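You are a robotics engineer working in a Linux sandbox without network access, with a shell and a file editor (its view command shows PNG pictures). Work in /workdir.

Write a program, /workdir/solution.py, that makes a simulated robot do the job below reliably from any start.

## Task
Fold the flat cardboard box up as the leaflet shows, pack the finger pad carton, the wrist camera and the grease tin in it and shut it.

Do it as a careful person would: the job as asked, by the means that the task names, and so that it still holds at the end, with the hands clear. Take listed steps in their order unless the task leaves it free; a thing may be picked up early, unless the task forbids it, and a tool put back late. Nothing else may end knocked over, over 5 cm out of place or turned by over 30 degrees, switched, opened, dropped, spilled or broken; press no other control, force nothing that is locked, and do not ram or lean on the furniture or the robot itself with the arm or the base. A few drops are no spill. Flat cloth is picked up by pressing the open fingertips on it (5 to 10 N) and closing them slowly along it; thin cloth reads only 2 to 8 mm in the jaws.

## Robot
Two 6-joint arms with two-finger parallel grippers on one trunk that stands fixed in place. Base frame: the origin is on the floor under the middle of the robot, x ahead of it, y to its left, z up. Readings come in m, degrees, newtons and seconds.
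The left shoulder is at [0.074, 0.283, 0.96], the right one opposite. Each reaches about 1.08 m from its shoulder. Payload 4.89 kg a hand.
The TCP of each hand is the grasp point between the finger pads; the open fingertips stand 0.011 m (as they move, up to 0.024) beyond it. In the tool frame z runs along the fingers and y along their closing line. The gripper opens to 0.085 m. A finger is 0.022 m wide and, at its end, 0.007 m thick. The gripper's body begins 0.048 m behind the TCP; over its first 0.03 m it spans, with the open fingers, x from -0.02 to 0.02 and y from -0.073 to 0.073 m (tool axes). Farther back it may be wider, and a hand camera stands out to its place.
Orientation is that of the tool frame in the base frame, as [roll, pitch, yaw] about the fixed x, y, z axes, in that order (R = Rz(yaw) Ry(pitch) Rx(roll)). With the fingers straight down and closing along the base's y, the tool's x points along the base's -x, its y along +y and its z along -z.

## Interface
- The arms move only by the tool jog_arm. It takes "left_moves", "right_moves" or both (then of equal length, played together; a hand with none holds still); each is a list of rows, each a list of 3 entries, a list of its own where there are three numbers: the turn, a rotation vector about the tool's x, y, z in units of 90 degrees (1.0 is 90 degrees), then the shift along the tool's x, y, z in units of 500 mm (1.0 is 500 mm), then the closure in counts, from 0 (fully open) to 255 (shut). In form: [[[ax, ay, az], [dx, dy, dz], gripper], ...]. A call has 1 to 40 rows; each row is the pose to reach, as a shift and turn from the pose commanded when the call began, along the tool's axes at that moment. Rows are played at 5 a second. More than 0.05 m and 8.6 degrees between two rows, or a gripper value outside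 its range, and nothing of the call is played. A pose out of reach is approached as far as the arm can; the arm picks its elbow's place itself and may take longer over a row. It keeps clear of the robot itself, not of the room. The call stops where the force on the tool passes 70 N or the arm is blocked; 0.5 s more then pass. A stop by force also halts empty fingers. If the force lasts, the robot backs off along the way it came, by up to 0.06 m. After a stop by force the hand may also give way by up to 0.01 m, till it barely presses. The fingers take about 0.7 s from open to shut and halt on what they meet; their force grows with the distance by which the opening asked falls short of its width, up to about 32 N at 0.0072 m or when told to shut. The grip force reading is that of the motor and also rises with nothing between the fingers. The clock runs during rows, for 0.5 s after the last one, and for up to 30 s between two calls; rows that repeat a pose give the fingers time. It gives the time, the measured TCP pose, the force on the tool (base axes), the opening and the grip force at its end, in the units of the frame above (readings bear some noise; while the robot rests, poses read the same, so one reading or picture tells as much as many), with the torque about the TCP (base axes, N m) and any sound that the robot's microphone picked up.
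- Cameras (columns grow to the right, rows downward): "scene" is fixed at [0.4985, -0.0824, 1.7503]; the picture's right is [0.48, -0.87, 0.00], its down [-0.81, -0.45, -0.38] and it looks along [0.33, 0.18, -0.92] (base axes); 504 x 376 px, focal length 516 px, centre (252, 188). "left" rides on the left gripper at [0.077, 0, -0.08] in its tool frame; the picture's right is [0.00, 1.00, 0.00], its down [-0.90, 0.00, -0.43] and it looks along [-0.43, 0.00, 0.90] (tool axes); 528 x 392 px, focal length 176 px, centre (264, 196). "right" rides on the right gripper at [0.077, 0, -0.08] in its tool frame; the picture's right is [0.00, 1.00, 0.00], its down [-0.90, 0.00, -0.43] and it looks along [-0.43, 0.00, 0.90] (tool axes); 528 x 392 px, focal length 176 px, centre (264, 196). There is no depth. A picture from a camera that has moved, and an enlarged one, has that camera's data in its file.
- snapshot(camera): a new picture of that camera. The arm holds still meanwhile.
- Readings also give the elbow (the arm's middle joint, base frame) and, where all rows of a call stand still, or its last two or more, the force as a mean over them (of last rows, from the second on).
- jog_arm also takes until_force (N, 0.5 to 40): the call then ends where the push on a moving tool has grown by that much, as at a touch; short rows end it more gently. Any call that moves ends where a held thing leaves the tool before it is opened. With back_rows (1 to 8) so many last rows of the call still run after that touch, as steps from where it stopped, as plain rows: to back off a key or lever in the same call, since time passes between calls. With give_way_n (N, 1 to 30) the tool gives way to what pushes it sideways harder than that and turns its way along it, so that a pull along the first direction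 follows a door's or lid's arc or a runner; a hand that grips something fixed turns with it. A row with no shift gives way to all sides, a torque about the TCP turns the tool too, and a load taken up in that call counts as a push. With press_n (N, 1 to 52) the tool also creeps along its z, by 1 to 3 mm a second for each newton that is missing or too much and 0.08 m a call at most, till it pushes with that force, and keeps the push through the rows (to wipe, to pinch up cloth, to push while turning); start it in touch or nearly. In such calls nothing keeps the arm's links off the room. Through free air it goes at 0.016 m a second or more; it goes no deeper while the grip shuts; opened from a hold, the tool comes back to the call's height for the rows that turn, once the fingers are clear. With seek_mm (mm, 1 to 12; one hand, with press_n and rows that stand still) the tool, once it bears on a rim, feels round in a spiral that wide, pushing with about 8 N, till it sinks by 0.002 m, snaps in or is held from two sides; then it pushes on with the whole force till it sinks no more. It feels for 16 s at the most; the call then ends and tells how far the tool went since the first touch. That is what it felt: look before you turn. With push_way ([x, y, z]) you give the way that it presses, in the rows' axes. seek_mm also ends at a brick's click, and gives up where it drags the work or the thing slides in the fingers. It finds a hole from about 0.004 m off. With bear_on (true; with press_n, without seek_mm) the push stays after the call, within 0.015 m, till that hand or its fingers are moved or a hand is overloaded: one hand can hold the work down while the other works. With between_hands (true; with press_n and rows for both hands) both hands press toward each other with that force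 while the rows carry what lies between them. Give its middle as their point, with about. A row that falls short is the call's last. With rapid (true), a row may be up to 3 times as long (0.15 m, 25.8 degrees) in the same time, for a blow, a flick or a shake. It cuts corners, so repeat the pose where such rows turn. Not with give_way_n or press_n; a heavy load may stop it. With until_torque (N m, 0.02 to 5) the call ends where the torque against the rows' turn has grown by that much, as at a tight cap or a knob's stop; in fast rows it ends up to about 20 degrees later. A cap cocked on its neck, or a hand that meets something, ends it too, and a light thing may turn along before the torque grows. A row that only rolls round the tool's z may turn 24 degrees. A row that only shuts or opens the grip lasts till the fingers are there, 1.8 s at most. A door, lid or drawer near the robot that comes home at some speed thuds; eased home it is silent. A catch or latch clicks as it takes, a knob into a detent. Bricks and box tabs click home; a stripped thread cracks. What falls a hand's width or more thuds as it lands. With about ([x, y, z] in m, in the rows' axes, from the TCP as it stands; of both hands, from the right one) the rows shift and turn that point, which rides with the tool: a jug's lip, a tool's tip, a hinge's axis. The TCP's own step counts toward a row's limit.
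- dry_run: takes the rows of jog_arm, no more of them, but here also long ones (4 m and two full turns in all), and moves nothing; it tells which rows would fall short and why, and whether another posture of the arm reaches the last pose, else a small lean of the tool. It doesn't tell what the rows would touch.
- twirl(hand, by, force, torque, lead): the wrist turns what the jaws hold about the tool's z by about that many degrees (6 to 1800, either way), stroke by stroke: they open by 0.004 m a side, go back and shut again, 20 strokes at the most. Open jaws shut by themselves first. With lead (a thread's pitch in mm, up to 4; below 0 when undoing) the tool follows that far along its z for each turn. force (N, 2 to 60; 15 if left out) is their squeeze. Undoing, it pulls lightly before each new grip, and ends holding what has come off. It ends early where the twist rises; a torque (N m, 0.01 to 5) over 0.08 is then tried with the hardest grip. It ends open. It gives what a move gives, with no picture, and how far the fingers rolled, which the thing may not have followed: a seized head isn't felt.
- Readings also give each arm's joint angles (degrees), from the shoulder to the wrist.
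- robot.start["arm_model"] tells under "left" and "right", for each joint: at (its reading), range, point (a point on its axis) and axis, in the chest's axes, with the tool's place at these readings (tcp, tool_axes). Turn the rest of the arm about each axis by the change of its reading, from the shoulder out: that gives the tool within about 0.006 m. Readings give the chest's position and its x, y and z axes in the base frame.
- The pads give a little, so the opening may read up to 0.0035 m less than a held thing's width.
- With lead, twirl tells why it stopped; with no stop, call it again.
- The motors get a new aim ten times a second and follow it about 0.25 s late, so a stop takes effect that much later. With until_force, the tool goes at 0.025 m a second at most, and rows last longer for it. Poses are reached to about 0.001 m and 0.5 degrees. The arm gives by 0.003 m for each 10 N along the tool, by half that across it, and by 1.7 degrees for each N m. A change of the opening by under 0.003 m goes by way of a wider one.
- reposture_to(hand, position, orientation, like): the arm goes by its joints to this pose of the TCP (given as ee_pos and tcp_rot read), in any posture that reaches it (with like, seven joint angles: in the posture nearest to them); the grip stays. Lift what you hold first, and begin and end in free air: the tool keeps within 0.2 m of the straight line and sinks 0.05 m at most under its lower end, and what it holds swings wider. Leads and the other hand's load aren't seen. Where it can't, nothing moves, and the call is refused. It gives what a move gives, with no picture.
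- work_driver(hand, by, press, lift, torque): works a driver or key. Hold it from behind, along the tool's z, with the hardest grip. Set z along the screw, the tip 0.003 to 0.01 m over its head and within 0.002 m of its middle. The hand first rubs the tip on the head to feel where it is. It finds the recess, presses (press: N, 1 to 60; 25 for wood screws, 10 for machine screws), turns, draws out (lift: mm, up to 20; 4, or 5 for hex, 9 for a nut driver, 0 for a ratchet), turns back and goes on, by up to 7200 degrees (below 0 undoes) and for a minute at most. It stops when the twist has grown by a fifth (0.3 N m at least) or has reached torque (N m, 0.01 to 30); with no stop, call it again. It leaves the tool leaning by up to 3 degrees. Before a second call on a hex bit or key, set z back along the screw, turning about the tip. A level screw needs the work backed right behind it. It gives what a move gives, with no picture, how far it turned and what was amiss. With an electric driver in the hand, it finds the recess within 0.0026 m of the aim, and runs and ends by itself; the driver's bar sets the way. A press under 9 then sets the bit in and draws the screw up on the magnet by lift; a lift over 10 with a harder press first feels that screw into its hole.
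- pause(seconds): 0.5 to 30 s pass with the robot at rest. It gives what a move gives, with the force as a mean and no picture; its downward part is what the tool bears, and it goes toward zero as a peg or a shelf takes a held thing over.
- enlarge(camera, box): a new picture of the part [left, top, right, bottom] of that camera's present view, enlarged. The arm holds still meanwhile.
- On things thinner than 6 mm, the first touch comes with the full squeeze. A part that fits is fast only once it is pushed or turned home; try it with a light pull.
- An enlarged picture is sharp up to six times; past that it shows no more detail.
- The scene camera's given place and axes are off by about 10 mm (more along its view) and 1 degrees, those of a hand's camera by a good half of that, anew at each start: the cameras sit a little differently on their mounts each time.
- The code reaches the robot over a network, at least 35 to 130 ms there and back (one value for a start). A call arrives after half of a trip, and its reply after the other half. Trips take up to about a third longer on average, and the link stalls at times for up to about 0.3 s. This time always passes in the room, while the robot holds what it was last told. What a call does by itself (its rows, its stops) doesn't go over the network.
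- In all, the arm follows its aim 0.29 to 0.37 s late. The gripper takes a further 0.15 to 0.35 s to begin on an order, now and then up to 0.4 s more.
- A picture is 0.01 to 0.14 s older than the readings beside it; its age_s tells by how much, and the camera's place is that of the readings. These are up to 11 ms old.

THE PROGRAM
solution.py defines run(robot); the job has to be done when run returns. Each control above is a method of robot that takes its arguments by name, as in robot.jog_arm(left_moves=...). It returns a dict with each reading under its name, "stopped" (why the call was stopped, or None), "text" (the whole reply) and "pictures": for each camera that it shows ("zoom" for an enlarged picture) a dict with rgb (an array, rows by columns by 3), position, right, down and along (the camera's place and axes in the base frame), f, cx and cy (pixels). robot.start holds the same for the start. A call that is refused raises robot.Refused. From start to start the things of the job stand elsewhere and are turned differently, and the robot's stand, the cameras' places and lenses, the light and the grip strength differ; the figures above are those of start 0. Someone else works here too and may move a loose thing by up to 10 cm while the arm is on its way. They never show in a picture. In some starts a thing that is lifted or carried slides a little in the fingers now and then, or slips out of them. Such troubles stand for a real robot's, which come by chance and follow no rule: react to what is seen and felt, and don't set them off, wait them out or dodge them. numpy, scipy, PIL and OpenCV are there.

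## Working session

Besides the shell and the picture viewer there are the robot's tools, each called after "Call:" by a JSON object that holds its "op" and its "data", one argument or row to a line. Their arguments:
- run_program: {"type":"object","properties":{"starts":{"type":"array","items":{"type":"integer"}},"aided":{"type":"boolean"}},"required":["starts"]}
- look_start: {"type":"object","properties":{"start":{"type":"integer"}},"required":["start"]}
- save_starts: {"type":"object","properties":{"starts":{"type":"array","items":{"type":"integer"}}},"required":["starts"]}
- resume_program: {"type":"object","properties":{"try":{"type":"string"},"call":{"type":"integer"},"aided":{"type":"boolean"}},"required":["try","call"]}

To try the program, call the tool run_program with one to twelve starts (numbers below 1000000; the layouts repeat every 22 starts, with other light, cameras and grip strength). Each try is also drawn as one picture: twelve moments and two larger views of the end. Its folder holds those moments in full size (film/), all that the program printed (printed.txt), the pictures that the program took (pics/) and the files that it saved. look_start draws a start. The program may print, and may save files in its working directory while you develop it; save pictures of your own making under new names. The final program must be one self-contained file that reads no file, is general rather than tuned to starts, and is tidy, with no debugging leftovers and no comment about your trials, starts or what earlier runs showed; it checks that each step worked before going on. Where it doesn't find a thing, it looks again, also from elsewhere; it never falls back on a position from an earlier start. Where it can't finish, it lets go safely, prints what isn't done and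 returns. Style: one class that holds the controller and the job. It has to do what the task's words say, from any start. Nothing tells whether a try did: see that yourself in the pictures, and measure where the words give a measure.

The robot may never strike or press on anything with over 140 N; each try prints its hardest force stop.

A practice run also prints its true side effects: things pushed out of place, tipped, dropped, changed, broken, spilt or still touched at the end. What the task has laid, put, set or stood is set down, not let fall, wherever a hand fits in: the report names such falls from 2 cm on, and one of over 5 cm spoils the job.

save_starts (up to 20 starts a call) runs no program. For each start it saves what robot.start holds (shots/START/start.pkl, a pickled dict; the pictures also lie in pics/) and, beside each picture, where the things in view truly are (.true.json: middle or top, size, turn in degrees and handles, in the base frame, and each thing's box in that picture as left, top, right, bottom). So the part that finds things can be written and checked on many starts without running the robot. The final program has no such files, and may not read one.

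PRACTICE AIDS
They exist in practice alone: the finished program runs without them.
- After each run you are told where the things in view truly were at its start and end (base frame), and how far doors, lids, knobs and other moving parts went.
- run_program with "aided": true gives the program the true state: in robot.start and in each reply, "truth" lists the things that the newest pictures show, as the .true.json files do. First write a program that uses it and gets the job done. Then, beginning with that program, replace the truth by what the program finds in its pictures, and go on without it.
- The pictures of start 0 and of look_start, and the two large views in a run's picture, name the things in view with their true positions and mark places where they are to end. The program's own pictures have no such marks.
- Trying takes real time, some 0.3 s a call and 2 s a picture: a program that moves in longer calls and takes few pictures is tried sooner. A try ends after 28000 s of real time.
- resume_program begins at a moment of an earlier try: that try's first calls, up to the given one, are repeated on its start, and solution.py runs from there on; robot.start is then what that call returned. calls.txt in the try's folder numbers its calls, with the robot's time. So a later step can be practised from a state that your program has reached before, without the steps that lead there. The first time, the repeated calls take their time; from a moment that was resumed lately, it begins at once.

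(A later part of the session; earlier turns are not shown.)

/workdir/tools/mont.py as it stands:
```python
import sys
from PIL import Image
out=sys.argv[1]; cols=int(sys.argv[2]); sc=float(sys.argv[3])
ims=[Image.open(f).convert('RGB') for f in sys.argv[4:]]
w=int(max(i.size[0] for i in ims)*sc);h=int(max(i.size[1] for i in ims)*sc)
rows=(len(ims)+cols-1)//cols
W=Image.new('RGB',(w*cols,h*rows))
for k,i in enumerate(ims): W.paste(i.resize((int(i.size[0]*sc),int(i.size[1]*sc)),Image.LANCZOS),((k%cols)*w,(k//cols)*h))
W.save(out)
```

```bash
cd /workdir; for s in 404 408; do echo == $s; cat runs/055_start$s/printed.txt; ls runs/055_start$s/pics | grep png | tail -n 56 | tr '\n' ' '; echo; tail -n 150 runs/055_start$s/calls.txt | awk '{printf "%s:%s:%s ", $1,$2,substr($4,1,1)}'; echo; done
```

```text
== 404
packing the wrist camera: the wrist camera is not between the fingers
The box is folded, packed and shut.
365_scene.png 366_left.png 367_right.png 371_left.png 372_right.png 380_left.png 381_right.png 394_scene.png 395_left.png 396_right.png 400_left.png 401_right.png 409_left.png 410_right.png 425_scene.png 426_left.png 427_right.png 431_left.png 432_right.png 440_left.png 441_right.png 451_scene.png 452_left.png 453_right.png 459_right.png 467_left.png 468_right.png 474_right.png 478_scene.png 479_left.png 480_right.png 486_right.png 494_scene.png 495_left.png 496_right.png 502_right.png 510_left.png 511_right.png 517_right.png 521_scene.png 522_left.png 523_right.png 529_right.png 537_left.png 538_right.png 544_right.png 548_scene.png 549_left.png 550_right.png 554_left.png 555_right.png 562_left.png 563_right.png 581_scene.png 582_left.png 583_right.png 
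391:738.5:j 392:739.3:j 393:739.4:s 394:739.5:s 395:741.4:j 396:742.8:j 397:744.9:j 398:747.0:j 399:749.9:j 400:751.1:j 401:752.0:j 402:752.1:s 403:752.1:s 404:755.8:j 405:764.5:j 406:765.9:j 407:768.2:j 408:769.5:j 409:771.2:j 410:774.2:j 411:778.5:j 412:778.6:s 413:778.6:s 414:778.7:s 415:783.0:j 416:786.1:j 417:790.5:j 418:791.8:j 419:792.7:j 420:792.7:s 421:794.0:j 422:796.5:j 423:798.4:j 424:799.7:j 425:803.6:j 426:804.9:j 427:805.7:j 428:805.8:s 429:805.8:s 430:809.5:j 431:811.7:j 432:813.4:j 433:815.3:j 434:817.1:j 435:817.2:s 436:821.2:j 437:824.6:j 438:824.6:s 439:824.7:s 440:824.7:s 441:828.9:j 442:831.9:j 443:837.3:j 444:838.6:j 445:839.5:j 446:839.5:s 447:841.0:j 448:843.5:j 449:845.6:j 450:847.7:j 451:849.4:j 452:852.9:j 453:856.1:j 454:856.1:s 455:856.2:s 456:856.3:s 457:860.1:j 458:863.2:j 459:866.6:j 460:867.9:j 461:868.8:j 462:868.8:s 463:870.1:j 464:872.4:j 465:874.1:j 466:875.4:j 467:878.7:j 468:880.0:j 469:880.8:j 470:880.9:s 471:880.9:s 472:884.6:j 473:886.7:j 474:888.3:j 475:890.2:j 476:892.1:j 477:892.1:s 478:898.6:j 479:902.0:j 480:902.0:s 481:902.1:s 482:902.1:s 483:906.2:j 484:909.3:j 485:915.0:j 486:916.3:j 487:917.1:j 488:917.2:s 489:918.7:j 490:921.2:j 491:923.7:j 492:925.1:j 493:929.6:j 494:930.7:j 495:931.6:j 496:931.6:s 497:931.7:s 498:935.4:j 499:936.9:j 500:938.6:j 501:940.5:j 502:942.4:j 503:942.4:s 504:948.8:j 505:952.2:j 506:952.3:s 507:952.3:s 508:952.4:s 509:956.4:j 510:957.5:j 511:958.3:j 512:958.4:s 513:958.5:s 514:960.5:j 515:962.5:j 516:964.6:j 517:967.5:j 518:968.5:j 519:969.4:j 520:969.5:s 521:969.5:s 522:974.1:j 523:982.8:j 524:988.6:j 525:991.1:j 526:992.7:j 527:994.0:j 528:996.1:j 529:998.8:j 530:1002.7:j 531:1006.4:j 532:1009.0:j 533:1012.5:j 534:1014.2:j 535:1015.3:j 536:1019.1:j 537:1022.3:j 538:1022.3:s 539:1022.4:s 540:1022.5:s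 
== 408
folding the near wing: the edge slipped off the finger
packing the grease tin: the grease tin is not between the fingers
The box is folded, packed and shut.
404_scene.png 405_left.png 406_right.png 410_left.png 411_right.png 419_left.png 420_right.png 435_scene.png 436_left.png 437_right.png 441_left.png 442_right.png 450_left.png 451_right.png 466_scene.png 467_left.png 468_right.png 472_left.png 473_right.png 481_left.png 482_right.png 492_scene.png 493_left.png 494_right.png 500_right.png 508_left.png 509_right.png 515_right.png 519_scene.png 520_left.png 521_right.png 527_right.png 535_left.png 536_right.png 542_right.png 546_scene.png 547_left.png 548_right.png 554_right.png 562_scene.png 563_left.png 564_right.png 570_right.png 578_left.png 579_right.png 585_right.png 588_scene.png 589_left.png 590_right.png 594_left.png 595_right.png 602_left.png 603_right.png 621_scene.png 622_left.png 623_right.png 
431:866.7:j 432:866.9:s 433:867.0:s 434:869.1:j 435:870.6:j 436:872.9:j 437:875.1:j 438:878.7:j 439:880.1:j 440:881.2:j 441:881.3:s 442:881.4:s 443:885.3:j 444:894.1:j 445:895.7:j 446:897.8:j 447:899.4:j 448:901.2:j 449:904.3:j 450:910.8:j 451:910.9:s 452:911.0:s 453:911.2:s 454:915.8:j 455:919.0:j 456:924.0:j 457:925.4:j 458:926.4:j 459:926.5:s 460:928.2:j 461:930.8:j 462:932.9:j 463:934.3:j 464:938.1:j 465:939.3:j 466:940.4:j 467:940.5:s 468:940.6:s 469:944.5:j 470:946.4:j 471:948.2:j 472:950.2:j 473:952.2:j 474:952.3:s 475:957.2:j 476:960.8:j 477:960.9:s 478:961.0:s 479:961.2:s 480:965.3:j 481:968.5:j 482:972.8:j 483:974.2:j 484:975.2:j 485:975.4:s 486:976.8:j 487:979.5:j 488:982.2:j 489:983.6:j 490:987.0:j 491:988.4:j 492:989.4:j 493:989.6:s 494:989.7:s 495:993.5:j 496:996.1:j 497:997.9:j 498:999.9:j 499:1001.7:j 500:1001.9:s 501:1002.9:j 502:1007.9:j 503:1011.2:j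 504:1011.3:s 505:1011.5:s 506:1011.6:s 507:1015.8:j 508:1019.1:j 509:1025.0:j 510:1026.4:j 511:1027.4:j 512:1027.5:s 513:1029.1:j 514:1031.5:j 515:1034.0:j 516:1036.2:j 517:1038.0:j 518:1042.5:j 519:1046.0:j 520:1046.1:s 521:1046.3:s 522:1046.4:s 523:1050.5:j 524:1053.7:j 525:1058.9:j 526:1060.3:j 527:1061.3:j 528:1061.5:s 529:1063.1:j 530:1065.7:j 531:1068.3:j 532:1069.7:j 533:1073.5:j 534:1074.8:j 535:1075.9:j 536:1076.0:s 537:1076.2:s 538:1080.0:j 539:1081.4:j 540:1083.2:j 541:1085.3:j 542:1087.3:j 543:1087.4:s 544:1090.8:j 545:1094.3:j 546:1094.4:s 547:1094.6:s 548:1094.7:s 549:1098.1:j 550:1099.3:j 551:1100.3:j 552:1100.5:s 553:1100.7:s 554:1102.8:j 555:1104.7:j 556:1106.9:j 557:1110.1:j 558:1111.3:j 559:1112.4:j 560:1112.5:s 561:1112.7:s 562:1117.2:j 563:1126.1:j 564:1131.9:j 565:1134.4:j 566:1136.2:j 567:1137.6:j 568:1139.9:j 569:1142.7:j 570:1146.9:j 571:1150.7:j 572:1153.5:j 573:1157.3:j 574:1159.2:j 575:1160.6:j 576:1163.7:j 577:1167.5:j 578:1167.6:s 579:1167.8:s 580:1167.9:s 
```

```bash
cd /workdir; A=runs/055_start409/pics; B=runs/055_start404/pics; C=runs/055_start408/pics; python3 tools/mont.py /tmp/mslip.png 4 0.8 $A/500_scene.png $A/508_right.png $A/521_scene.png $A/536_right.png $B/478_scene.png $B/486_right.png $B/494_scene.png $B/502_right.png $C/546_scene.png $C/554_right.png $C/562_scene.png $C/570_right.png
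```

```text
(no output)
```

View /tmp/mslip.png

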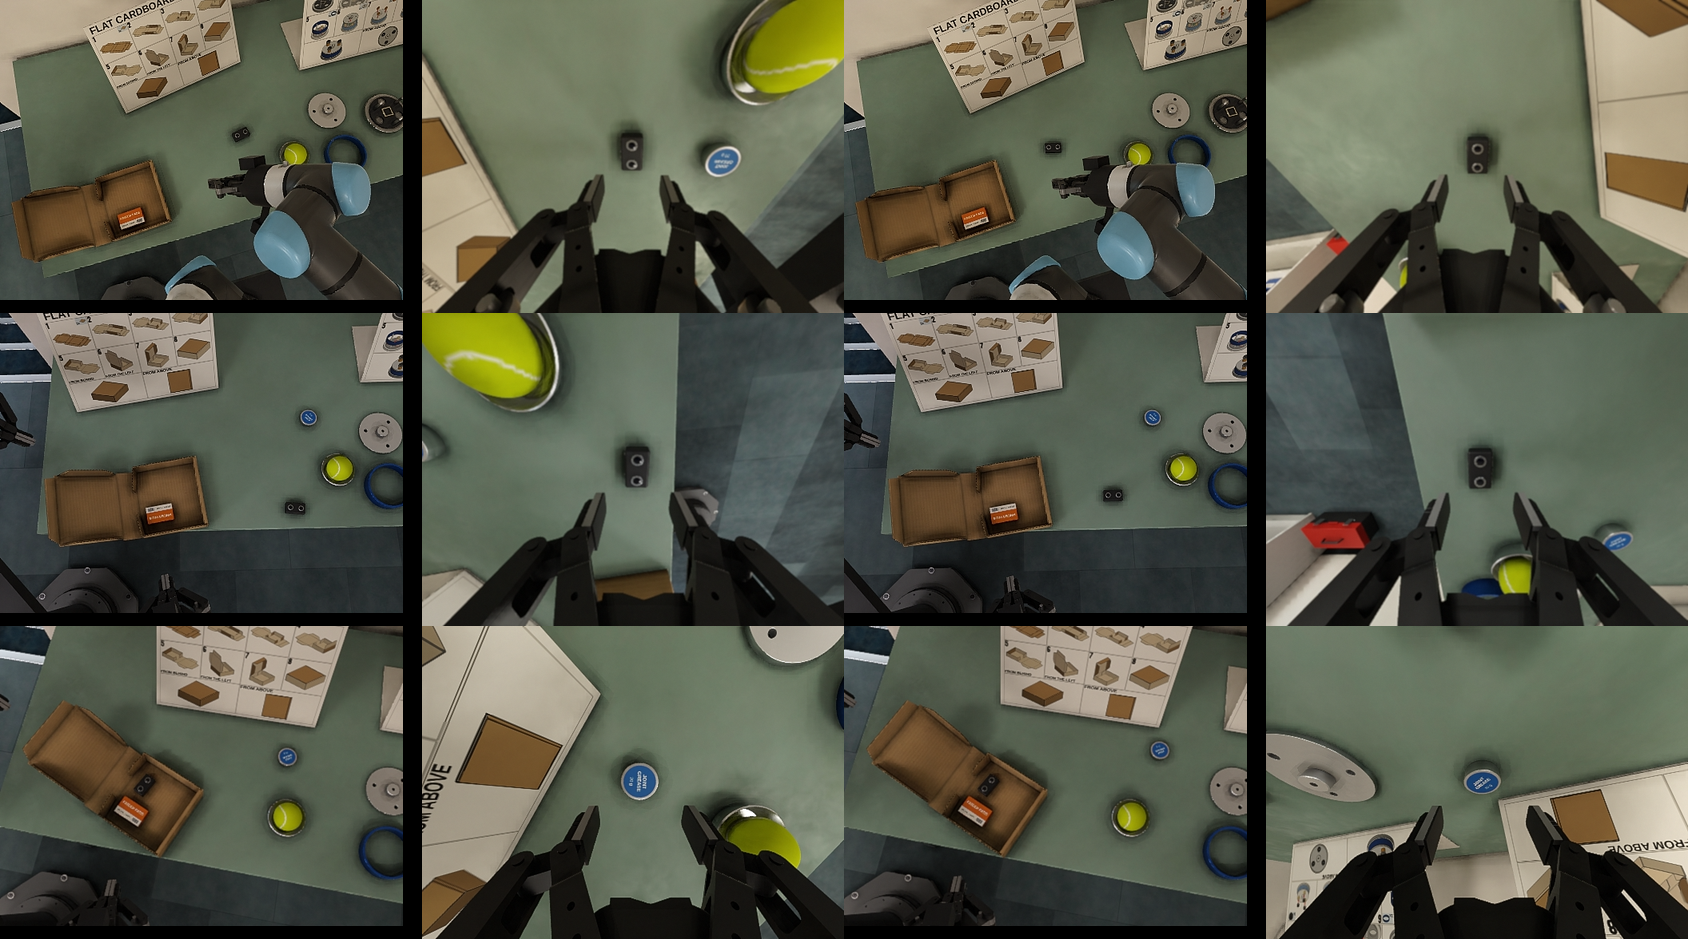

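```bash
cd /workdir
md5sum solution.py
```

```text
20dd03728528fbd76c20d9aa233a9acc  solution.py
```

Call:
{"op": "run_program", "data": {
  "starts": [418,420,421,423,424,427,428,429,432,433,434,443],
  "aided": false
}}

```text
start 418: the program ran to its end; ended at 1064 s after 556 calls; force stops 0; side effects: none; picture: runs/056_start418/film.png
truly, at the start (base frame, m): flat cardboard box middle [0.761, 0.127, 0.741], turned 29.0 degrees; finger pad carton middle [1.01, 0.1, 0.75], turned 165.0 degrees; flat cardboard box inside top [0.761, 0.128, 0.743], turned 29.0 degrees; wrist camera middle [1.053, -0.234, 0.749], turned -40.0 degrees; grease tin middle [0.874, -0.104, 0.749], turned -3.0 degrees; flat cardboard box lid middle [0.653, 0.32, 0.741], turned to 0.0 degrees (shut 90.0, open 0.0); flat cardboard box back wall middle [0.706, 0.226, 0.741], turned to -0.0 degrees (shut 90.0, open 0.0); flat cardboard box left lid wing middle [0.557, 0.27, 0.741], turned to 0.0 degrees (shut 90.0, open 0.0); flat cardboard box left back ear middle [0.603, 0.167, 0.741], turned to 0.0 degrees (shut 90.0, open 0.0); flat cardboard box right lid wing middle [0.745, 0.376, 0.741], turned to 0.0 degrees (shut 90.0, open 0.0); flat cardboard box right back ear middle [0.809, 0.283, 0.741], turned to 0.0 degrees (shut 90.0, open 0.0); flat cardboard box lid flap middle [0.602, 0.41, 0.741], turned to 0.0 degrees (shut 90.0, open 0.0); flat cardboard box left side middle [0.659, 0.069, 0.741], turned to 0.0 degrees (shut 90.0, open 0.0); flat cardboard box right side middle [0.864, 0.185, 0.741], turned to 0.0 degrees (shut 90.0, open 0.0); flat cardboard box left front ear middle [0.714, -0.029, 0.741], turned to -0.0 degrees (shut 90.0, open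 0.0); flat cardboard box front wall middle [0.817, 0.028, 0.741], turned to -0.0 degrees (shut 90.0, open 0.0)
truly, at the end (base frame, m): flat cardboard box left lid wing middle [0.601, 0.087, 0.773], turned to 88.0 degrees (shut 90.0, open 0.0); flat cardboard box left side middle [0.599, 0.082, 0.768], turned to 89.3 degrees (shut 90.0, open 0.0); flat cardboard box wall top middle [0.72, 0.052, 0.795], turned to 82.8 degrees (shut 90.0, open 0.0); flat cardboard box lid middle [0.676, 0.132, 0.794], turned to 92.7 degrees (shut 90.0, open 0.0); flat cardboard box back wall middle [0.638, 0.203, 0.768], turned to 87.6 degrees (shut 90.0, open 0.0); flat cardboard box lid flap middle [0.716, 0.059, 0.772], turned to 87.1 degrees (shut 90.0, open 0.0); flat cardboard box inner wall middle [0.718, 0.056, 0.769], turned to 96.3 degrees (shut 90.0, open 0.0); flat cardboard box front wall middle [0.721, 0.049, 0.768], turned to 89.5 degrees (shut 90.0, open 0.0); flat cardboard box right side middle [0.76, 0.169, 0.768], turned to 89.3 degrees (shut 90.0, open 0.0)
truly, parts that move: flat cardboard box lid turns from 90 (shut) to 0 (open) degrees: 0 at the start, -0.7 to 92.7 on the way, 92.7 at the end; flat cardboard box back wall turns from 90 (shut) to 0 (open) degrees: -0 at the start, -1.8 to 90.5 on the way, 87.6 at the end; flat cardboard box left lid wing turns from 90 (shut) to 0 (open) degrees: 0 at the start, 0 to 166.5 on the way, 88 at the end; flat cardboard box left back ear turns from 90 (shut) to 0 (open) degrees: 0 at the start, -51.5 to 127.9 on the way, 89.7 at the end; flat cardboard box right lid wing turns from 90 (shut) to 0 (open) degrees: 0 at the start, 0 to 171.6 on the way, 88.9 at the end; flat cardboard box right back ear turns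 from 90 (shut) to 0 (open) degrees: 0 at the start, -32.1 to 130.1 on the way, 89.7 at the end; flat cardboard box lid flap turns from 90 (shut) to 0 (open) degrees: 0 at the start, 0 to 109.6 on the way, 87.1 at the end; flat cardboard box left side turns from 90 (shut) to 0 (open) degrees: 0 at the start, 0 to 154.3 on the way, 89.3 at the end
The box is folded, packed and shut.

start 420: the program ran to its end; ended at 1085 s after 542 calls; force stops 0; side effects: none; picture: runs/056_start420/film.png
truly, at the start (base frame, m): flat cardboard box middle [0.758, 0.026, 0.741], turned 58.0 degrees; finger pad carton middle [0.856, -0.312, 0.75], turned 68.0 degrees; flat cardboard box inside top [0.756, 0.027, 0.743], turned 58.0 degrees; wrist camera middle [1.08, -0.182, 0.749], turned -78.0 degrees; grease tin middle [0.918, -0.237, 0.749], turned 24.0 degrees; box leaflet middle [0.871, 0.269, 0.873], turned -41.0 degrees; flat cardboard box right lid wing middle [0.623, 0.235, 0.741], turned to 0.0 degrees (shut 90.0, open 0.0); flat cardboard box right back ear middle [0.724, 0.185, 0.741], turned to 0.0 degrees (shut 90.0, open 0.0); flat cardboard box lid middle [0.569, 0.142, 0.741], turned to 0.0 degrees (shut 90.0, open 0.0); flat cardboard box back wall middle [0.661, 0.085, 0.741], turned to -0.0 degrees (shut 90.0, open 0.0); flat cardboard box right side middle [0.82, 0.126, 0.741], turned to 0.0 degrees (shut 90.0, open 0.0); flat cardboard box lid flap middle [0.481, 0.196, 0.741], turned to 0.0 degrees (shut 90.0, open 0.0); flat cardboard box left lid wing middle [0.51, 0.052, 0.741], turned to 0.0 degrees (shut 90.0, open 0.0); flat cardboard box left back ear middle [0.6, -0.016, 0.741], turned to 0.0 degrees (shut 90.0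, open 0.0); flat cardboard box right front ear middle [0.915, 0.067, 0.741], turned to -0.0 degrees (shut 90.0, open 0.0); flat cardboard box left front ear middle [0.791, -0.134, 0.741], turned to -0.0 degrees (shut 90.0, open 0.0)
truly, at the end (base frame, m): flat cardboard box left lid wing middle [0.56, -0.097, 0.773], turned to 88.1 degrees (shut 90.0, open 0.0); flat cardboard box left side middle [0.56, -0.102, 0.768], turned to 89.4 degrees (shut 90.0, open 0.0); flat cardboard box back wall middle [0.552, 0.024, 0.768], turned to 87.6 degrees (shut 90.0, open 0.0); flat cardboard box lid middle [0.613, -0.027, 0.794], turned to 92.9 degrees (shut 90.0, open 0.0); flat cardboard box wall top middle [0.683, -0.086, 0.795], turned to 87.5 degrees (shut 90.0, open 0.0); flat cardboard box right lid wing middle [0.672, 0.037, 0.773], turned to 89.5 degrees (shut 90.0, open 0.0); flat cardboard box inner wall middle [0.68, -0.083, 0.769], turned to 91.7 degrees (shut 90.0, open 0.0); flat cardboard box front wall middle [0.685, -0.088, 0.768], turned to 89.5 degrees (shut 90.0, open 0.0); flat cardboard box right side middle [0.678, 0.038, 0.768], turned to 89.4 degrees (shut 90.0, open 0.0)
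truly, parts that move: flat cardboard box right lid wing turns from 90 (shut) to 0 (open) degrees: 0 at the start, 0 to 172 on the way, 89.5 at the end; flat cardboard box right back ear turns from 90 (shut) to 0 (open) degrees: 0 at the start, -48.3 to 131.8 on the way, 89.5 at the end; flat cardboard box lid turns from 90 (shut) to 0 (open) degrees: 0 at the start, -1 to 92.9 on the way, 92.9 at the end; flat cardboard box back wall turns from 90 (shut) to 0 (open) degrees: -0 at the start, -2.2 to 90.5 on the way, 87.6 at the end; flat cardboard box right side turns from 90 (shut) to 0 (open) degrees: 0 at the start, 0 to 153.4 on the way, 89.4 at the end; flat cardboard box lid flap turns from 90 (shut) to 0 (open) degrees: 0 at the start, 0 to 110.1 on the way, 86.8 at the end; flat cardboard box left lid wing turns from 90 (shut) to 0 (open) degrees: 0 at the start, -1.5 to 166.4 on the way, 88.1 at the end; flat cardboard box left back ear turns from 90 (shut) to 0 (open) degrees: 0 at the start, -49.2 to 134.2 on the way, 89.5 at the end
The box is folded, packed and shut.

start 421: the program ran to its end; ended at 1112 s after 549 calls; force stops 0; side effects: none; picture: runs/056_start421/film.png
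truly, at the start (base frame, m): flat cardboard box middle [0.772, 0.081, 0.741], turned 64.0 degrees; finger pad carton middle [0.981, -0.083, 0.75], turned 68.0 degrees; flat cardboard box inside top [0.771, 0.082, 0.743], turned 64.0 degrees; wrist camera middle [0.902, -0.267, 0.749], turned 57.0 degrees; grease tin middle [1.084, -0.147, 0.749], turned 161.0 degrees; flat cardboard box right lid wing middle [0.619, 0.277, 0.741], turned to 0.0 degrees (shut 90.0, open 0.0); flat cardboard box lid middle [0.574, 0.179, 0.741], turned to 0.0 degrees (shut 90.0, open 0.0); flat cardboard box lid flap middle [0.481, 0.225, 0.741], turned to 0.0 degrees (shut 90.0, open 0.0); flat cardboard box right back ear middle [0.724, 0.237, 0.741], turned to 0.0 degrees (shut 90.0, open 0.0); flat cardboard box back wall middle [0.671, 0.131, 0.741], turned to -0.0 degrees (shut 90.0, open 0.0); flat cardboard box left lid wing middle [0.523, 0.084, 0.741], turned to 0.0 degrees (shut 90.0, open 0.0); flat cardboard box left back ear middle [0.619, 0.025, 0.741], turned to 0.0 degrees (shut 90.0, open 0.0); flat cardboard box right side middle [0.825, 0.187, 0.741], turned to 0.0 degrees (shut 90.0, open 0.0); flat cardboard box left side middle [0.72, -0.025, 0.741], turned to 0.0 degrees (shut 90.0, open 0.0); flat cardboard box left front ear middle [0.821, -0.075, 0.741], turned to -0.0 degrees (shut 90.0, open 0.0); tennis ball middle [1.018, -0.24, 0.777], turned -45.0 degrees
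truly, at the end (base frame, m): flat cardboard box left lid wing middle [0.617, -0.009, 0.773], turned to 88.7 degrees (shut 90.0, open 0.0); flat cardboard box left side middle [0.618, -0.015, 0.768], turned to 89.4 degrees (shut 90.0, open 0.0); flat cardboard box back wall middle [0.602, 0.111, 0.768], turned to 87.6 degrees (shut 90.0, open 0.0); flat cardboard box lid middle [0.667, 0.063, 0.794], turned to 92.9 degrees (shut 90.0, open 0.0); flat cardboard box wall top middle [0.74, 0.01, 0.795], turned to 85.3 degrees (shut 90.0, open 0.0); flat cardboard box right lid wing middle [0.721, 0.132, 0.773], turned to 90.1 degrees (shut 90.0, open 0.0); flat cardboard box right side middle [0.727, 0.133, 0.768], turned to 89.4 degrees (shut 90.0, open 0.0); flat cardboard box lid flap middle [0.733, 0.015, 0.771], turned to 86.8 degrees (shut 90.0, open 0.0); flat cardboard box inner wall middle [0.737, 0.012, 0.769], turned to 93.9 degrees (shut 90.0, open 0.0); flat cardboard box front wall middle [0.742, 0.008, 0.768], turned to 89.5 degrees (shut 90.0, open 0.0)
truly, parts that move: flat cardboard box right lid wing turns from 90 (shut) to 0 (open) degrees: 0 at the start, 0 to 172 on the way, 90.1 at the end; flat cardboard box lid turns from 90 (shut) to 0 (open) degrees: 0 at the start, -0.9 to 92.9 on the way, 92.9 at the end; flat cardboard box lid flap turns from 90 (shut) to 0 (open) degrees: 0 at the start, 0 to 111.6 on the way, 86.8 at the end; flat cardboard box right back ear turns from 90 (shut) to 0 (open) degrees: 0 at the start, -39.7 to 131.2 on the way, 89.6 at the end; flat cardboard box back wall turns from 90 (shut) to 0 (open) degrees: -0 at the start, -2.1 to 90.5 on the way, 87.6 at the end; flat cardboard box left lid wing turns from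 90 (shut) to 0 (open) degrees: 0 at the start, 0 to 167.2 on the way, 88.7 at the end; flat cardboard box left back ear turns from 90 (shut) to 0 (open) degrees: 0 at the start, -49.7 to 131.7 on the way, 89.6 at the end; flat cardboard box right side turns from 90 (shut) to 0 (open) degrees: 0 at the start, 0 to 150.9 on the way, 89.4 at the end
The box is folded, packed and shut.

start 423: the program ran to its end; ended at 1119 s after 588 calls; force stops 0; side effects: none; picture: runs/056_start423/film.png
truly, at the start (base frame, m): flat cardboard box middle [0.64, 0.196, 0.741], turned 45.0 degrees; finger pad carton middle [0.67, -0.059, 0.75], turned 89.0 degrees; flat cardboard box inside top [0.639, 0.197, 0.743], turned 45.0 degrees; wrist camera middle [0.835, 0.008, 0.749], turned 64.0 degrees; grease tin middle [0.903, -0.037, 0.749], turned 178.0 degrees; flat cardboard box right lid wing middle [0.558, 0.431, 0.741], turned to 0.0 degrees (shut 90.0, open 0.0); flat cardboard box right back ear middle [0.644, 0.359, 0.741], turned to 0.0 degrees (shut 90.0, open 0.0); flat cardboard box lid middle [0.484, 0.353, 0.741], turned to 0.0 degrees (shut 90.0, open 0.0); flat cardboard box back wall middle [0.56, 0.277, 0.741], turned to -0.0 degrees (shut 90.0, open 0.0); flat cardboard box right side middle [0.724, 0.279, 0.741], turned to 0.0 degrees (shut 90.0, open 0.0); flat cardboard box lid flap middle [0.411, 0.427, 0.741], turned to 0.0 degrees (shut 90.0, open 0.0); flat cardboard box left lid wing middle [0.405, 0.28, 0.741], turned to 0.0 degrees (shut 90.0, open 0.0); flat cardboard box left front ear middle [0.635, 0.033, 0.741], turned to -0.0 degrees (shut 90.0, open 0.0); flat cardboard box left back ear middle [0.477, 0.193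, 0.741], turned to 0.0 degrees (shut 90.0, open 0.0); box leaflet middle [0.943, 0.34, 0.873], turned -56.0 degrees; tennis ball middle [0.842, -0.14, 0.777], turned -75.0 degrees
truly, at the end (base frame, m): flat cardboard box left lid wing middle [0.573, 0.135, 0.774], turned to 87.9 degrees (shut 90.0, open 0.0); flat cardboard box left side middle [0.573, 0.129, 0.768], turned to 89.3 degrees (shut 90.0, open 0.0); flat cardboard box back wall middle [0.578, 0.256, 0.768], turned to 87.6 degrees (shut 90.0, open 0.0); flat cardboard box lid middle [0.634, 0.198, 0.795], turned to 92.3 degrees (shut 90.0, open 0.0); flat cardboard box wall top middle [0.697, 0.132, 0.795], turned to 85.7 degrees (shut 90.0, open 0.0); flat cardboard box lid flap middle [0.691, 0.138, 0.773], turned to 87.4 degrees (shut 90.0, open 0.0); flat cardboard box inner wall middle [0.694, 0.135, 0.769], turned to 93.6 degrees (shut 90.0, open 0.0); flat cardboard box front wall middle [0.699, 0.13, 0.768], turned to 89.5 degrees (shut 90.0, open 0.0); flat cardboard box right side middle [0.705, 0.256, 0.768], turned to 89.3 degrees (shut 90.0, open 0.0)
truly, parts that move: flat cardboard box right lid wing turns from 90 (shut) to 0 (open) degrees: 0 at the start, 0 to 170.5 on the way, 88.8 at the end; flat cardboard box right back ear turns from 90 (shut) to 0 (open) degrees: 0 at the start, -48 to 129.4 on the way, 89.6 at the end; flat cardboard box lid turns from 90 (shut) to 0 (open) degrees: 0 at the start, -0.7 to 92.3 on the way, 92.3 at the end; flat cardboard box back wall turns from 90 (shut) to 0 (open) degrees: -0 at the start, -2 to 90.5 on the way, 87.6 at the end; flat cardboard box right side turns from 90 (shut) to 0 (open) degrees: 0 at the start, 0 to 153.3 on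 the way, 89.3 at the end; flat cardboard box lid flap turns from 90 (shut) to 0 (open) degrees: 0 at the start, 0 to 108.1 on the way, 87.4 at the end; flat cardboard box left lid wing turns from 90 (shut) to 0 (open) degrees: 0 at the start, 0 to 167.6 on the way, 87.9 at the end; flat cardboard box left front ear turns from 90 (shut) to 0 (open) degrees: -0 at the start, -41.1 to 135 on the way, 89.6 at the end
The box is folded, packed and shut.

start 424: the program ran to its end; ended at 1081 s after 556 calls; force stops 0; side effects: none; picture: runs/056_start424/film.png
truly, at the start (base frame, m): flat cardboard box middle [0.706, -0.008, 0.741], turned 39.0 degrees; finger pad carton middle [0.818, -0.251, 0.75], turned 175.0 degrees; flat cardboard box inside top [0.705, -0.006, 0.743], turned 39.0 degrees; wrist camera middle [0.867, -0.35, 0.749], turned 162.0 degrees; grease tin middle [0.933, -0.217, 0.749], turned 158.0 degrees; flat cardboard box lid middle [0.567, 0.165, 0.741], turned to 0.0 degrees (shut 90.0, open 0.0); flat cardboard box back wall middle [0.635, 0.081, 0.741], turned to -0.0 degrees (shut 90.0, open 0.0); flat cardboard box right lid wing middle [0.649, 0.235, 0.741], turned to 0.0 degrees (shut 90.0, open 0.0); flat cardboard box right back ear middle [0.727, 0.154, 0.741], turned to 0.0 degrees (shut 90.0, open 0.0); flat cardboard box left lid wing middle [0.481, 0.1, 0.741], turned to 0.0 degrees (shut 90.0, open 0.0); flat cardboard box left back ear middle [0.543, 0.006, 0.741], turned to 0.0 degrees (shut 90.0, open 0.0); flat cardboard box lid flap middle [0.502, 0.245, 0.741], turned to 0.0 degrees (shut 90.0, open 0.0); flat cardboard box right side middle [0.798, 0.066, 0.741], turned to 0.0 degrees (shut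 90.0, open 0.0); flat cardboard box left side middle [0.614, -0.082, 0.741], turned to 0.0 degrees (shut 90.0, open 0.0); box leaflet middle [0.931, 0.206, 0.873], turned -59.0 degrees; flat cardboard box front wall middle [0.777, -0.096, 0.741], turned to -0.0 degrees (shut 90.0, open 0.0)
truly, at the end (base frame, m): flat cardboard box wall top middle [0.679, -0.109, 0.795], turned to 87.5 degrees (shut 90.0, open 0.0); flat cardboard box left lid wing middle [0.564, -0.064, 0.773], turned to 88.0 degrees (shut 90.0, open 0.0); flat cardboard box left side middle [0.562, -0.069, 0.768], turned to 89.4 degrees (shut 90.0, open 0.0); flat cardboard box back wall middle [0.611, 0.048, 0.768], turned to 87.6 degrees (shut 90.0, open 0.0); flat cardboard box lid middle [0.643, -0.026, 0.793], turned to 93.1 degrees (shut 90.0, open 0.0); flat cardboard box lid flap middle [0.676, -0.102, 0.77], turned to 86.7 degrees (shut 90.0, open 0.0); flat cardboard box inner wall middle [0.678, -0.106, 0.769], turned to 91.8 degrees (shut 90.0, open 0.0); flat cardboard box front wall middle [0.681, -0.112, 0.768], turned to 89.5 degrees (shut 90.0, open 0.0); flat cardboard box right side middle [0.73, 0.004, 0.768], turned to 89.4 degrees (shut 90.0, open 0.0)
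truly, parts that move: flat cardboard box lid turns from 90 (shut) to 0 (open) degrees: 0 at the start, -1.1 to 93.1 on the way, 93.1 at the end; flat cardboard box back wall turns from 90 (shut) to 0 (open) degrees: -0 at the start, -1.9 to 90.5 on the way, 87.6 at the end; flat cardboard box right lid wing turns from 90 (shut) to 0 (open) degrees: 0 at the start, 0 to 172 on the way, 89.4 at the end; flat cardboard box right back ear turns from 90 (shut) to 0 (open) degrees: 0 at the start, -36.9 to 132.5 on the way, 89.6 at the end; flat cardboard box left lid wing turns from 90 (shut) to 0 (open) degrees: 0 at the start, 0 to 165.8 on the way, 88 at the end; flat cardboard box left back ear turns from 90 (shut) to 0 (open) degrees: 0 at the start, -52.5 to 133.5 on the way, 89.5 at the end; flat cardboard box lid flap turns from 90 (shut) to 0 (open) degrees: 0 at the start, 0 to 113.8 on the way, 86.7 at the end; flat cardboard box right side turns from 90 (shut) to 0 (open) degrees: 0 at the start, 0 to 150.1 on the way, 89.4 at the end
The box is folded, packed and shut.

start 427: the program ran to its end; ended at 1045 s after 537 calls; force stops 0; side effects: none; picture: runs/056_start427/film.png
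truly, at the start (base frame, m): flat cardboard box middle [0.7, 0.063, 0.741], turned 39.0 degrees; finger pad carton middle [0.887, -0.147, 0.75], turned 82.0 degrees; flat cardboard box inside top [0.699, 0.064, 0.743], turned 39.0 degrees; wrist camera middle [0.826, -0.286, 0.749], turned -62.0 degrees; grease tin middle [0.739, -0.181, 0.749], turned -148.0 degrees; flat cardboard box back wall middle [0.629, 0.15, 0.741], turned to -0.0 degrees (shut 90.0, open 0.0); flat cardboard box right back ear middle [0.72, 0.225, 0.741], turned to 0.0 degrees (shut 90.0, open 0.0); flat cardboard box lid middle [0.56, 0.234, 0.741], turned to 0.0 degrees (shut 90.0, open 0.0); flat cardboard box right lid wing middle [0.641, 0.305, 0.741], turned to 0.0 degrees (shut 90.0, open 0.0); flat cardboard box right side middle [0.792, 0.138, 0.741], turned to 0.0 degrees (shut 90.0, open 0.0); flat cardboard box left back ear middle [0.538, 0.075, 0.741], turned to 0.0 degrees (shut 90.0, open 0.0); flat cardboard box left lid wing middle [0.475, 0.169, 0.741], turned to 0.0 degrees (shut 90.0, open 0.0); flat cardboard box left front ear middle [0.68, -0.099, 0.741], turned to -0.0 degrees (shut 90.0, open 0.0); flat cardboard box left side middle [0.609, -0.012, 0.741], turned to 0.0 degrees (shut 90.0, open 0.0); flat cardboard box lid flap middle [0.495, 0.314, 0.741], turned to 0.0 degrees (shut 90.0, open 0.0); box leaflet middle [0.954, 0.23, 0.873], turned -47.0 degrees
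truly, at the end (base frame, m): flat cardboard box left lid wing middle [0.582, -0.058, 0.773], turned to 88.4 degrees (shut 90.0, open 0.0); flat cardboard box left side middle [0.584, -0.063, 0.768], turned to 89.3 degrees (shut 90.0, open 0.0); flat cardboard box back wall middle [0.548, 0.059, 0.768], turned to 87.6 degrees (shut 90.0, open 0.0); flat cardboard box lid middle [0.619, 0.022, 0.794], turned to 92.6 degrees (shut 90.0, open 0.0); flat cardboard box right lid wing middle [0.662, 0.098, 0.773], turned to 89.3 degrees (shut 90.0, open 0.0); flat cardboard box wall top middle [0.7, -0.02, 0.795], turned to 88.0 degrees (shut 90.0, open 0.0); flat cardboard box right side middle [0.668, 0.1, 0.768], turned to 89.3 degrees (shut 90.0, open 0.0); flat cardboard box lid flap middle [0.692, -0.016, 0.772], turned to 87.1 degrees (shut 90.0, open 0.0); flat cardboard box inner wall middle [0.696, -0.018, 0.769], turned to 91.2 degrees (shut 90.0, open 0.0); flat cardboard box front wall middle [0.703, -0.021, 0.768], turned to 89.5 degrees (shut 90.0, open 0.0)
truly, parts that move: flat cardboard box back wall turns from 90 (shut) to 0 (open) degrees: -0 at the start, -2 to 90.5 on the way, 87.6 at the end; flat cardboard box right back ear turns from 90 (shut) to 0 (open) degrees: 0 at the start, -45.9 to 133.3 on the way, 89.5 at the end; flat cardboard box lid turns from 90 (shut) to 0 (open) degrees: 0 at the start, -0.8 to 92.6 on the way, 92.6 at the end; flat cardboard box right lid wing turns from 90 (shut) to 0 (open) degrees: 0 at the start, 0 to 172 on the way, 89.3 at the end; flat cardboard box right side turns from 90 (shut) to 0 (open) degrees: 0 at the start, 0 to 152.6 on the way, 89.3 at the end; flat cardboard box left back ear turns from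 90 (shut) to 0 (open) degrees: 0 at the start, -47.5 to 131.3 on the way, 89.5 at the end; flat cardboard box left lid wing turns from 90 (shut) to 0 (open) degrees: 0 at the start, -0.2 to 167.3 on the way, 88.4 at the end; flat cardboard box left front ear turns from 90 (shut) to 0 (open) degrees: -0 at the start, -47.6 to 132.5 on the way, 89.6 at the end
The box is folded, packed and shut.

start 428: the program ran to its end; ended at 1021 s after 527 calls; force stops 0; side effects: none; picture: runs/056_start428/film.png
truly, at the start (base frame, m): flat cardboard box middle [0.609, 0.025, 0.741], turned 28.0 degrees; finger pad carton middle [0.864, -0.046, 0.75], turned 57.0 degrees; flat cardboard box inside top [0.608, 0.027, 0.743], turned 28.0 degrees; wrist camera middle [0.811, -0.28, 0.749], turned -41.0 degrees; grease tin middle [0.99, -0.061, 0.749], turned -11.0 degrees; flat cardboard box right back ear middle [0.66, 0.18, 0.741], turned to 0.0 degrees (shut 90.0, open 0.0); flat cardboard box right lid wing middle [0.598, 0.274, 0.741], turned to 0.0 degrees (shut 90.0, open 0.0); flat cardboard box right side middle [0.713, 0.081, 0.741], turned to 0.0 degrees (shut 90.0, open 0.0); flat cardboard box back wall middle [0.556, 0.125, 0.741], turned to -0.0 degrees (shut 90.0, open 0.0); flat cardboard box lid middle [0.504, 0.22, 0.741], turned to 0.0 degrees (shut 90.0, open 0.0); box leaflet middle [0.934, 0.244, 0.873], turned -49.0 degrees; flat cardboard box left front ear middle [0.558, -0.13, 0.741], turned to -0.0 degrees (shut 90.0, open 0.0); flat cardboard box inner wall middle [0.691, -0.127, 0.741], turned to 0.0 degrees (shut 90.0, open 0.0); flat cardboard box lid flap middle [0.456, 0.311, 0.741], turned to 0.0 degrees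 (shut 90.0, open 0.0); flat cardboard box right front ear middle [0.766, -0.018, 0.741], turned to -0.0 degrees (shut 90.0, open 0.0); flat cardboard box wall top middle [0.677, -0.101, 0.741], turned to -0.0 degrees (shut 90.0, open 0.0)
truly, at the end (base frame, m): flat cardboard box left lid wing middle [0.514, 0.007, 0.774], turned to 88.4 degrees (shut 90.0, open 0.0); flat cardboard box left side middle [0.512, 0.002, 0.768], turned to 89.3 degrees (shut 90.0, open 0.0); flat cardboard box wall top middle [0.632, -0.032, 0.795], turned to 84.3 degrees (shut 90.0, open 0.0); flat cardboard box lid middle [0.591, 0.049, 0.794], turned to 92.5 degrees (shut 90.0, open 0.0); flat cardboard box back wall middle [0.554, 0.121, 0.768], turned to 87.6 degrees (shut 90.0, open 0.0); flat cardboard box lid flap middle [0.628, -0.024, 0.772], turned to 87.2 degrees (shut 90.0, open 0.0); flat cardboard box inner wall middle [0.63, -0.028, 0.769], turned to 94.9 degrees (shut 90.0, open 0.0); flat cardboard box front wall middle [0.633, -0.035, 0.768], turned to 89.5 degrees (shut 90.0, open 0.0); flat cardboard box right side middle [0.676, 0.084, 0.768], turned to 89.3 degrees (shut 90.0, open 0.0)
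truly, parts that move: flat cardboard box right back ear turns from 90 (shut) to 0 (open) degrees: 0 at the start, -36.5 to 132.5 on the way, 89.6 at the end; flat cardboard box right lid wing turns from 90 (shut) to 0 (open) degrees: 0 at the start, 0 to 168.1 on the way, 88.7 at the end; flat cardboard box right side turns from 90 (shut) to 0 (open) degrees: 0 at the start, 0 to 150 on the way, 89.3 at the end; flat cardboard box back wall turns from 90 (shut) to 0 (open) degrees: -0 at the start, -1.9 to 90.5 on the way, 87.6 at the end; flat cardboard box lid turns from 90 (shut) to 0 (open) degrees: 0 at the start, -0.7 to 92.5 on the way, 92.5 at the end; flat cardboard box left front ear turns from 90 (shut) to 0 (open) degrees: -0 at the start, -47.3 to 133 on the way, 89.6 at the end; flat cardboard box inner wall turns from 90 (shut) to 0 (open) degrees: 0 at the start, 0 to 121.4 on the way, 94.9 at the end; flat cardboard box lid flap turns from 90 (shut) to 0 (open) degrees: 0 at the start, 0 to 113.1 on the way, 87.2 at the end
The box is folded, packed and shut.

start 429: the program ran to its end; ended at 1127 s after 567 calls; force stops 0; side effects: none; picture: runs/056_start429/film.png
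truly, at the start (base frame, m): flat cardboard box middle [0.599, 0.151, 0.741], turned 50.0 degrees; finger pad carton middle [0.925, 0.008, 0.75], turned -16.0 degrees; flat cardboard box inside top [0.597, 0.152, 0.743], turned 50.0 degrees; wrist camera middle [0.745, -0.077, 0.749], turned 124.0 degrees; grease tin middle [0.799, -0.003, 0.749], turned -22.0 degrees; flat cardboard box left front ear middle [0.61, -0.011, 0.741], turned to -0.0 degrees (shut 90.0, open 0.0); flat cardboard box right back ear middle [0.587, 0.314, 0.741], turned to 0.0 degrees (shut 90.0, open 0.0); box leaflet middle [0.86, 0.315, 0.873], turned -41.0 degrees; flat cardboard box right lid wing middle [0.494, 0.378, 0.741], turned to 0.0 degrees (shut 90.0, open 0.0); flat cardboard box right side middle [0.674, 0.242, 0.741], turned to 0.0 degrees (shut 90.0, open 0.0); flat cardboard box left side middle [0.523, 0.06, 0.741], turned to 0.0 degrees (shut 90.0, open 0.0); flat cardboard box back wall middle [0.511, 0.224, 0.741], turned to -0.0 degrees (shut 90.0, open 0.0); flat cardboard box lid middle [0.428, 0.293, 0.741], turned to 0.0 degrees (shut 90.0, open 0.0); flat cardboard box wall top middle [0.709, 0.06, 0.741], turned to -0.0 degrees (shut 90.0, open 0.0); flat cardboard box front wall middle [0.686, 0.079, 0.741], turned to -0.0 degrees (shut 90.0, open 0.0); flat cardboard box inner wall middle [0.731, 0.041, 0.741], turned to -0.0 degrees (shut 90.0, open 0.0)
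truly, at the end (base frame, m): flat cardboard box left lid wing middle [0.479, 0.056, 0.773], turned to 88.6 degrees (shut 90.0, open 0.0); flat cardboard box left side middle [0.477, 0.051, 0.768], turned to 89.3 degrees (shut 90.0, open 0.0); flat cardboard box wall top middle [0.596, 0.016, 0.795], turned to 88.1 degrees (shut 90.0, open 0.0); flat cardboard box back wall middle [0.521, 0.17, 0.768], turned to 87.6 degrees (shut 90.0, open 0.0); flat cardboard box lid middle [0.556, 0.097, 0.794], turned to 92.6 degrees (shut 90.0, open 0.0); flat cardboard box lid flap middle [0.592, 0.023, 0.772], turned to 87.1 degrees (shut 90.0, open 0.0); flat cardboard box inner wall middle [0.594, 0.019, 0.769], turned to 91.1 degrees (shut 90.0, open 0.0); flat cardboard box front wall middle [0.597, 0.013, 0.768], turned to 89.5 degrees (shut 90.0, open 0.0); flat cardboard box right side middle [0.642, 0.131, 0.768], turned to 89.3 degrees (shut 90.0, open 0.0)
truly, parts that move: flat cardboard box left front ear turns from 90 (shut) to 0 (open) degrees: -0 at the start, -48.5 to 133.3 on the way, 89.6 at the end; flat cardboard box right back ear turns from 90 (shut) to 0 (open) degrees: 0 at the start, -42.1 to 132.9 on the way, 89.5 at the end; flat cardboard box right lid wing turns from 90 (shut) to 0 (open) degrees: 0 at the start, 0 to 172 on the way, 89.6 at the end; flat cardboard box right side turns from 90 (shut) to 0 (open) degrees: 0 at the start, 0 to 151.6 on the way, 89.3 at the end; flat cardboard box left side turns from 90 (shut) to 0 (open) degrees: 0 at the start, 0 to 153.3 on the way, 89.3 at the end; flat cardboard box back wall turns from 90 (shut) to 0 (open) degrees: -0 at the start, -1.8 to 90.5 on the way, 87.6 at the end; flat cardboard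 box lid turns from 90 (shut) to 0 (open) degrees: 0 at the start, -0.7 to 92.6 on the way, 92.6 at the end; flat cardboard box wall top turns from 90 (shut) to 0 (open) degrees: -0 at the start, -0 to 93.2 on the way, 88.1 at the end
packing the grease tin: the grease tin is not between the fingers
The box is folded, packed and shut.

start 432: the program ran to its end; ended at 1027 s after 526 calls; force stops 0; side effects: none; picture: runs/056_start432/film.png
truly, at the start (base frame, m): flat cardboard box middle [0.677, 0.238, 0.741], turned 49.0 degrees; finger pad carton middle [0.907, 0.075, 0.75], turned 158.0 degrees; flat cardboard box inside top [0.676, 0.239, 0.743], turned 49.0 degrees; wrist camera middle [1.017, 0.108, 0.749], turned -16.0 degrees; grease tin middle [0.976, 0.21, 0.749], turned -76.0 degrees; flat cardboard box right back ear middle [0.67, 0.401, 0.741], turned to 0.0 degrees (shut 90.0, open 0.0); flat cardboard box right lid wing middle [0.579, 0.467, 0.741], turned to 0.0 degrees (shut 90.0, open 0.0); box leaflet middle [0.867, 0.515, 0.873], turned -55.0 degrees; flat cardboard box back wall middle [0.592, 0.313, 0.741], turned to -0.0 degrees (shut 90.0, open 0.0); flat cardboard box right side middle [0.755, 0.327, 0.741], turned to 0.0 degrees (shut 90.0, open 0.0); flat cardboard box lid middle [0.511, 0.384, 0.741], turned to 0.0 degrees (shut 90.0, open 0.0); flat cardboard box lid flap middle [0.433, 0.453, 0.741], turned to 0.0 degrees (shut 90.0, open 0.0); flat cardboard box right front ear middle [0.839, 0.253, 0.741], turned to -0.0 degrees (shut 90.0, open 0.0); flat cardboard box left back ear middle [0.515, 0.224, 0.741], turned to 0.0 degrees (shut 90.0, open 0.0); flat cardboard box left lid wing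 middle [0.437, 0.306, 0.741], turned to 0.0 degrees (shut 90.0, open 0.0); flat cardboard box front wall middle [0.762, 0.164, 0.741], turned to -0.0 degrees (shut 90.0, open 0.0)
truly, at the end (base frame, m): flat cardboard box left lid wing middle [0.561, 0.108, 0.773], turned to 88.2 degrees (shut 90.0, open 0.0); flat cardboard box left side middle [0.56, 0.103, 0.768], turned to 89.4 degrees (shut 90.0, open 0.0); flat cardboard box wall top middle [0.682, 0.082, 0.795], turned to 88.2 degrees (shut 90.0, open 0.0); flat cardboard box back wall middle [0.59, 0.226, 0.768], turned to 87.6 degrees (shut 90.0, open 0.0); flat cardboard box lid middle [0.633, 0.158, 0.794], turned to 92.8 degrees (shut 90.0, open 0.0); flat cardboard box lid flap middle [0.678, 0.089, 0.771], turned to 86.9 degrees (shut 90.0, open 0.0); flat cardboard box inner wall middle [0.68, 0.085, 0.769], turned to 91.0 degrees (shut 90.0, open 0.0); flat cardboard box front wall middle [0.684, 0.079, 0.768], turned to 89.5 degrees (shut 90.0, open 0.0); flat cardboard box right side middle [0.714, 0.202, 0.768], turned to 89.4 degrees (shut 90.0, open 0.0)
truly, parts that move: flat cardboard box right back ear turns from 90 (shut) to 0 (open) degrees: 0 at the start, -35.1 to 132.5 on the way, 89.5 at the end; flat cardboard box right lid wing turns from 90 (shut) to 0 (open) degrees: 0 at the start, 0 to 172 on the way, 89.4 at the end; flat cardboard box back wall turns from 90 (shut) to 0 (open) degrees: -0 at the start, -1.8 to 90.5 on the way, 87.6 at the end; flat cardboard box right side turns from 90 (shut) to 0 (open) degrees: 0 at the start, 0 to 149.7 on the way, 89.4 at the end; flat cardboard box lid turns from 90 (shut) to 0 (open) degrees: 0 at the start, -0.7 to 92.8 on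 the way, 92.8 at the end; flat cardboard box lid flap turns from 90 (shut) to 0 (open) degrees: 0 at the start, 0 to 111.6 on the way, 86.9 at the end; flat cardboard box right front ear turns from 90 (shut) to 0 (open) degrees: -0 at the start, -35.2 to 133.4 on the way, 89.6 at the end; flat cardboard box left back ear turns from 90 (shut) to 0 (open) degrees: 0 at the start, -51.3 to 133.4 on the way, 89.5 at the end
The box is folded, packed and shut.

start 433: the program ran to its end; ended at 1095 s after 558 calls; force stops 0; side effects: none; picture: runs/056_start433/film.png
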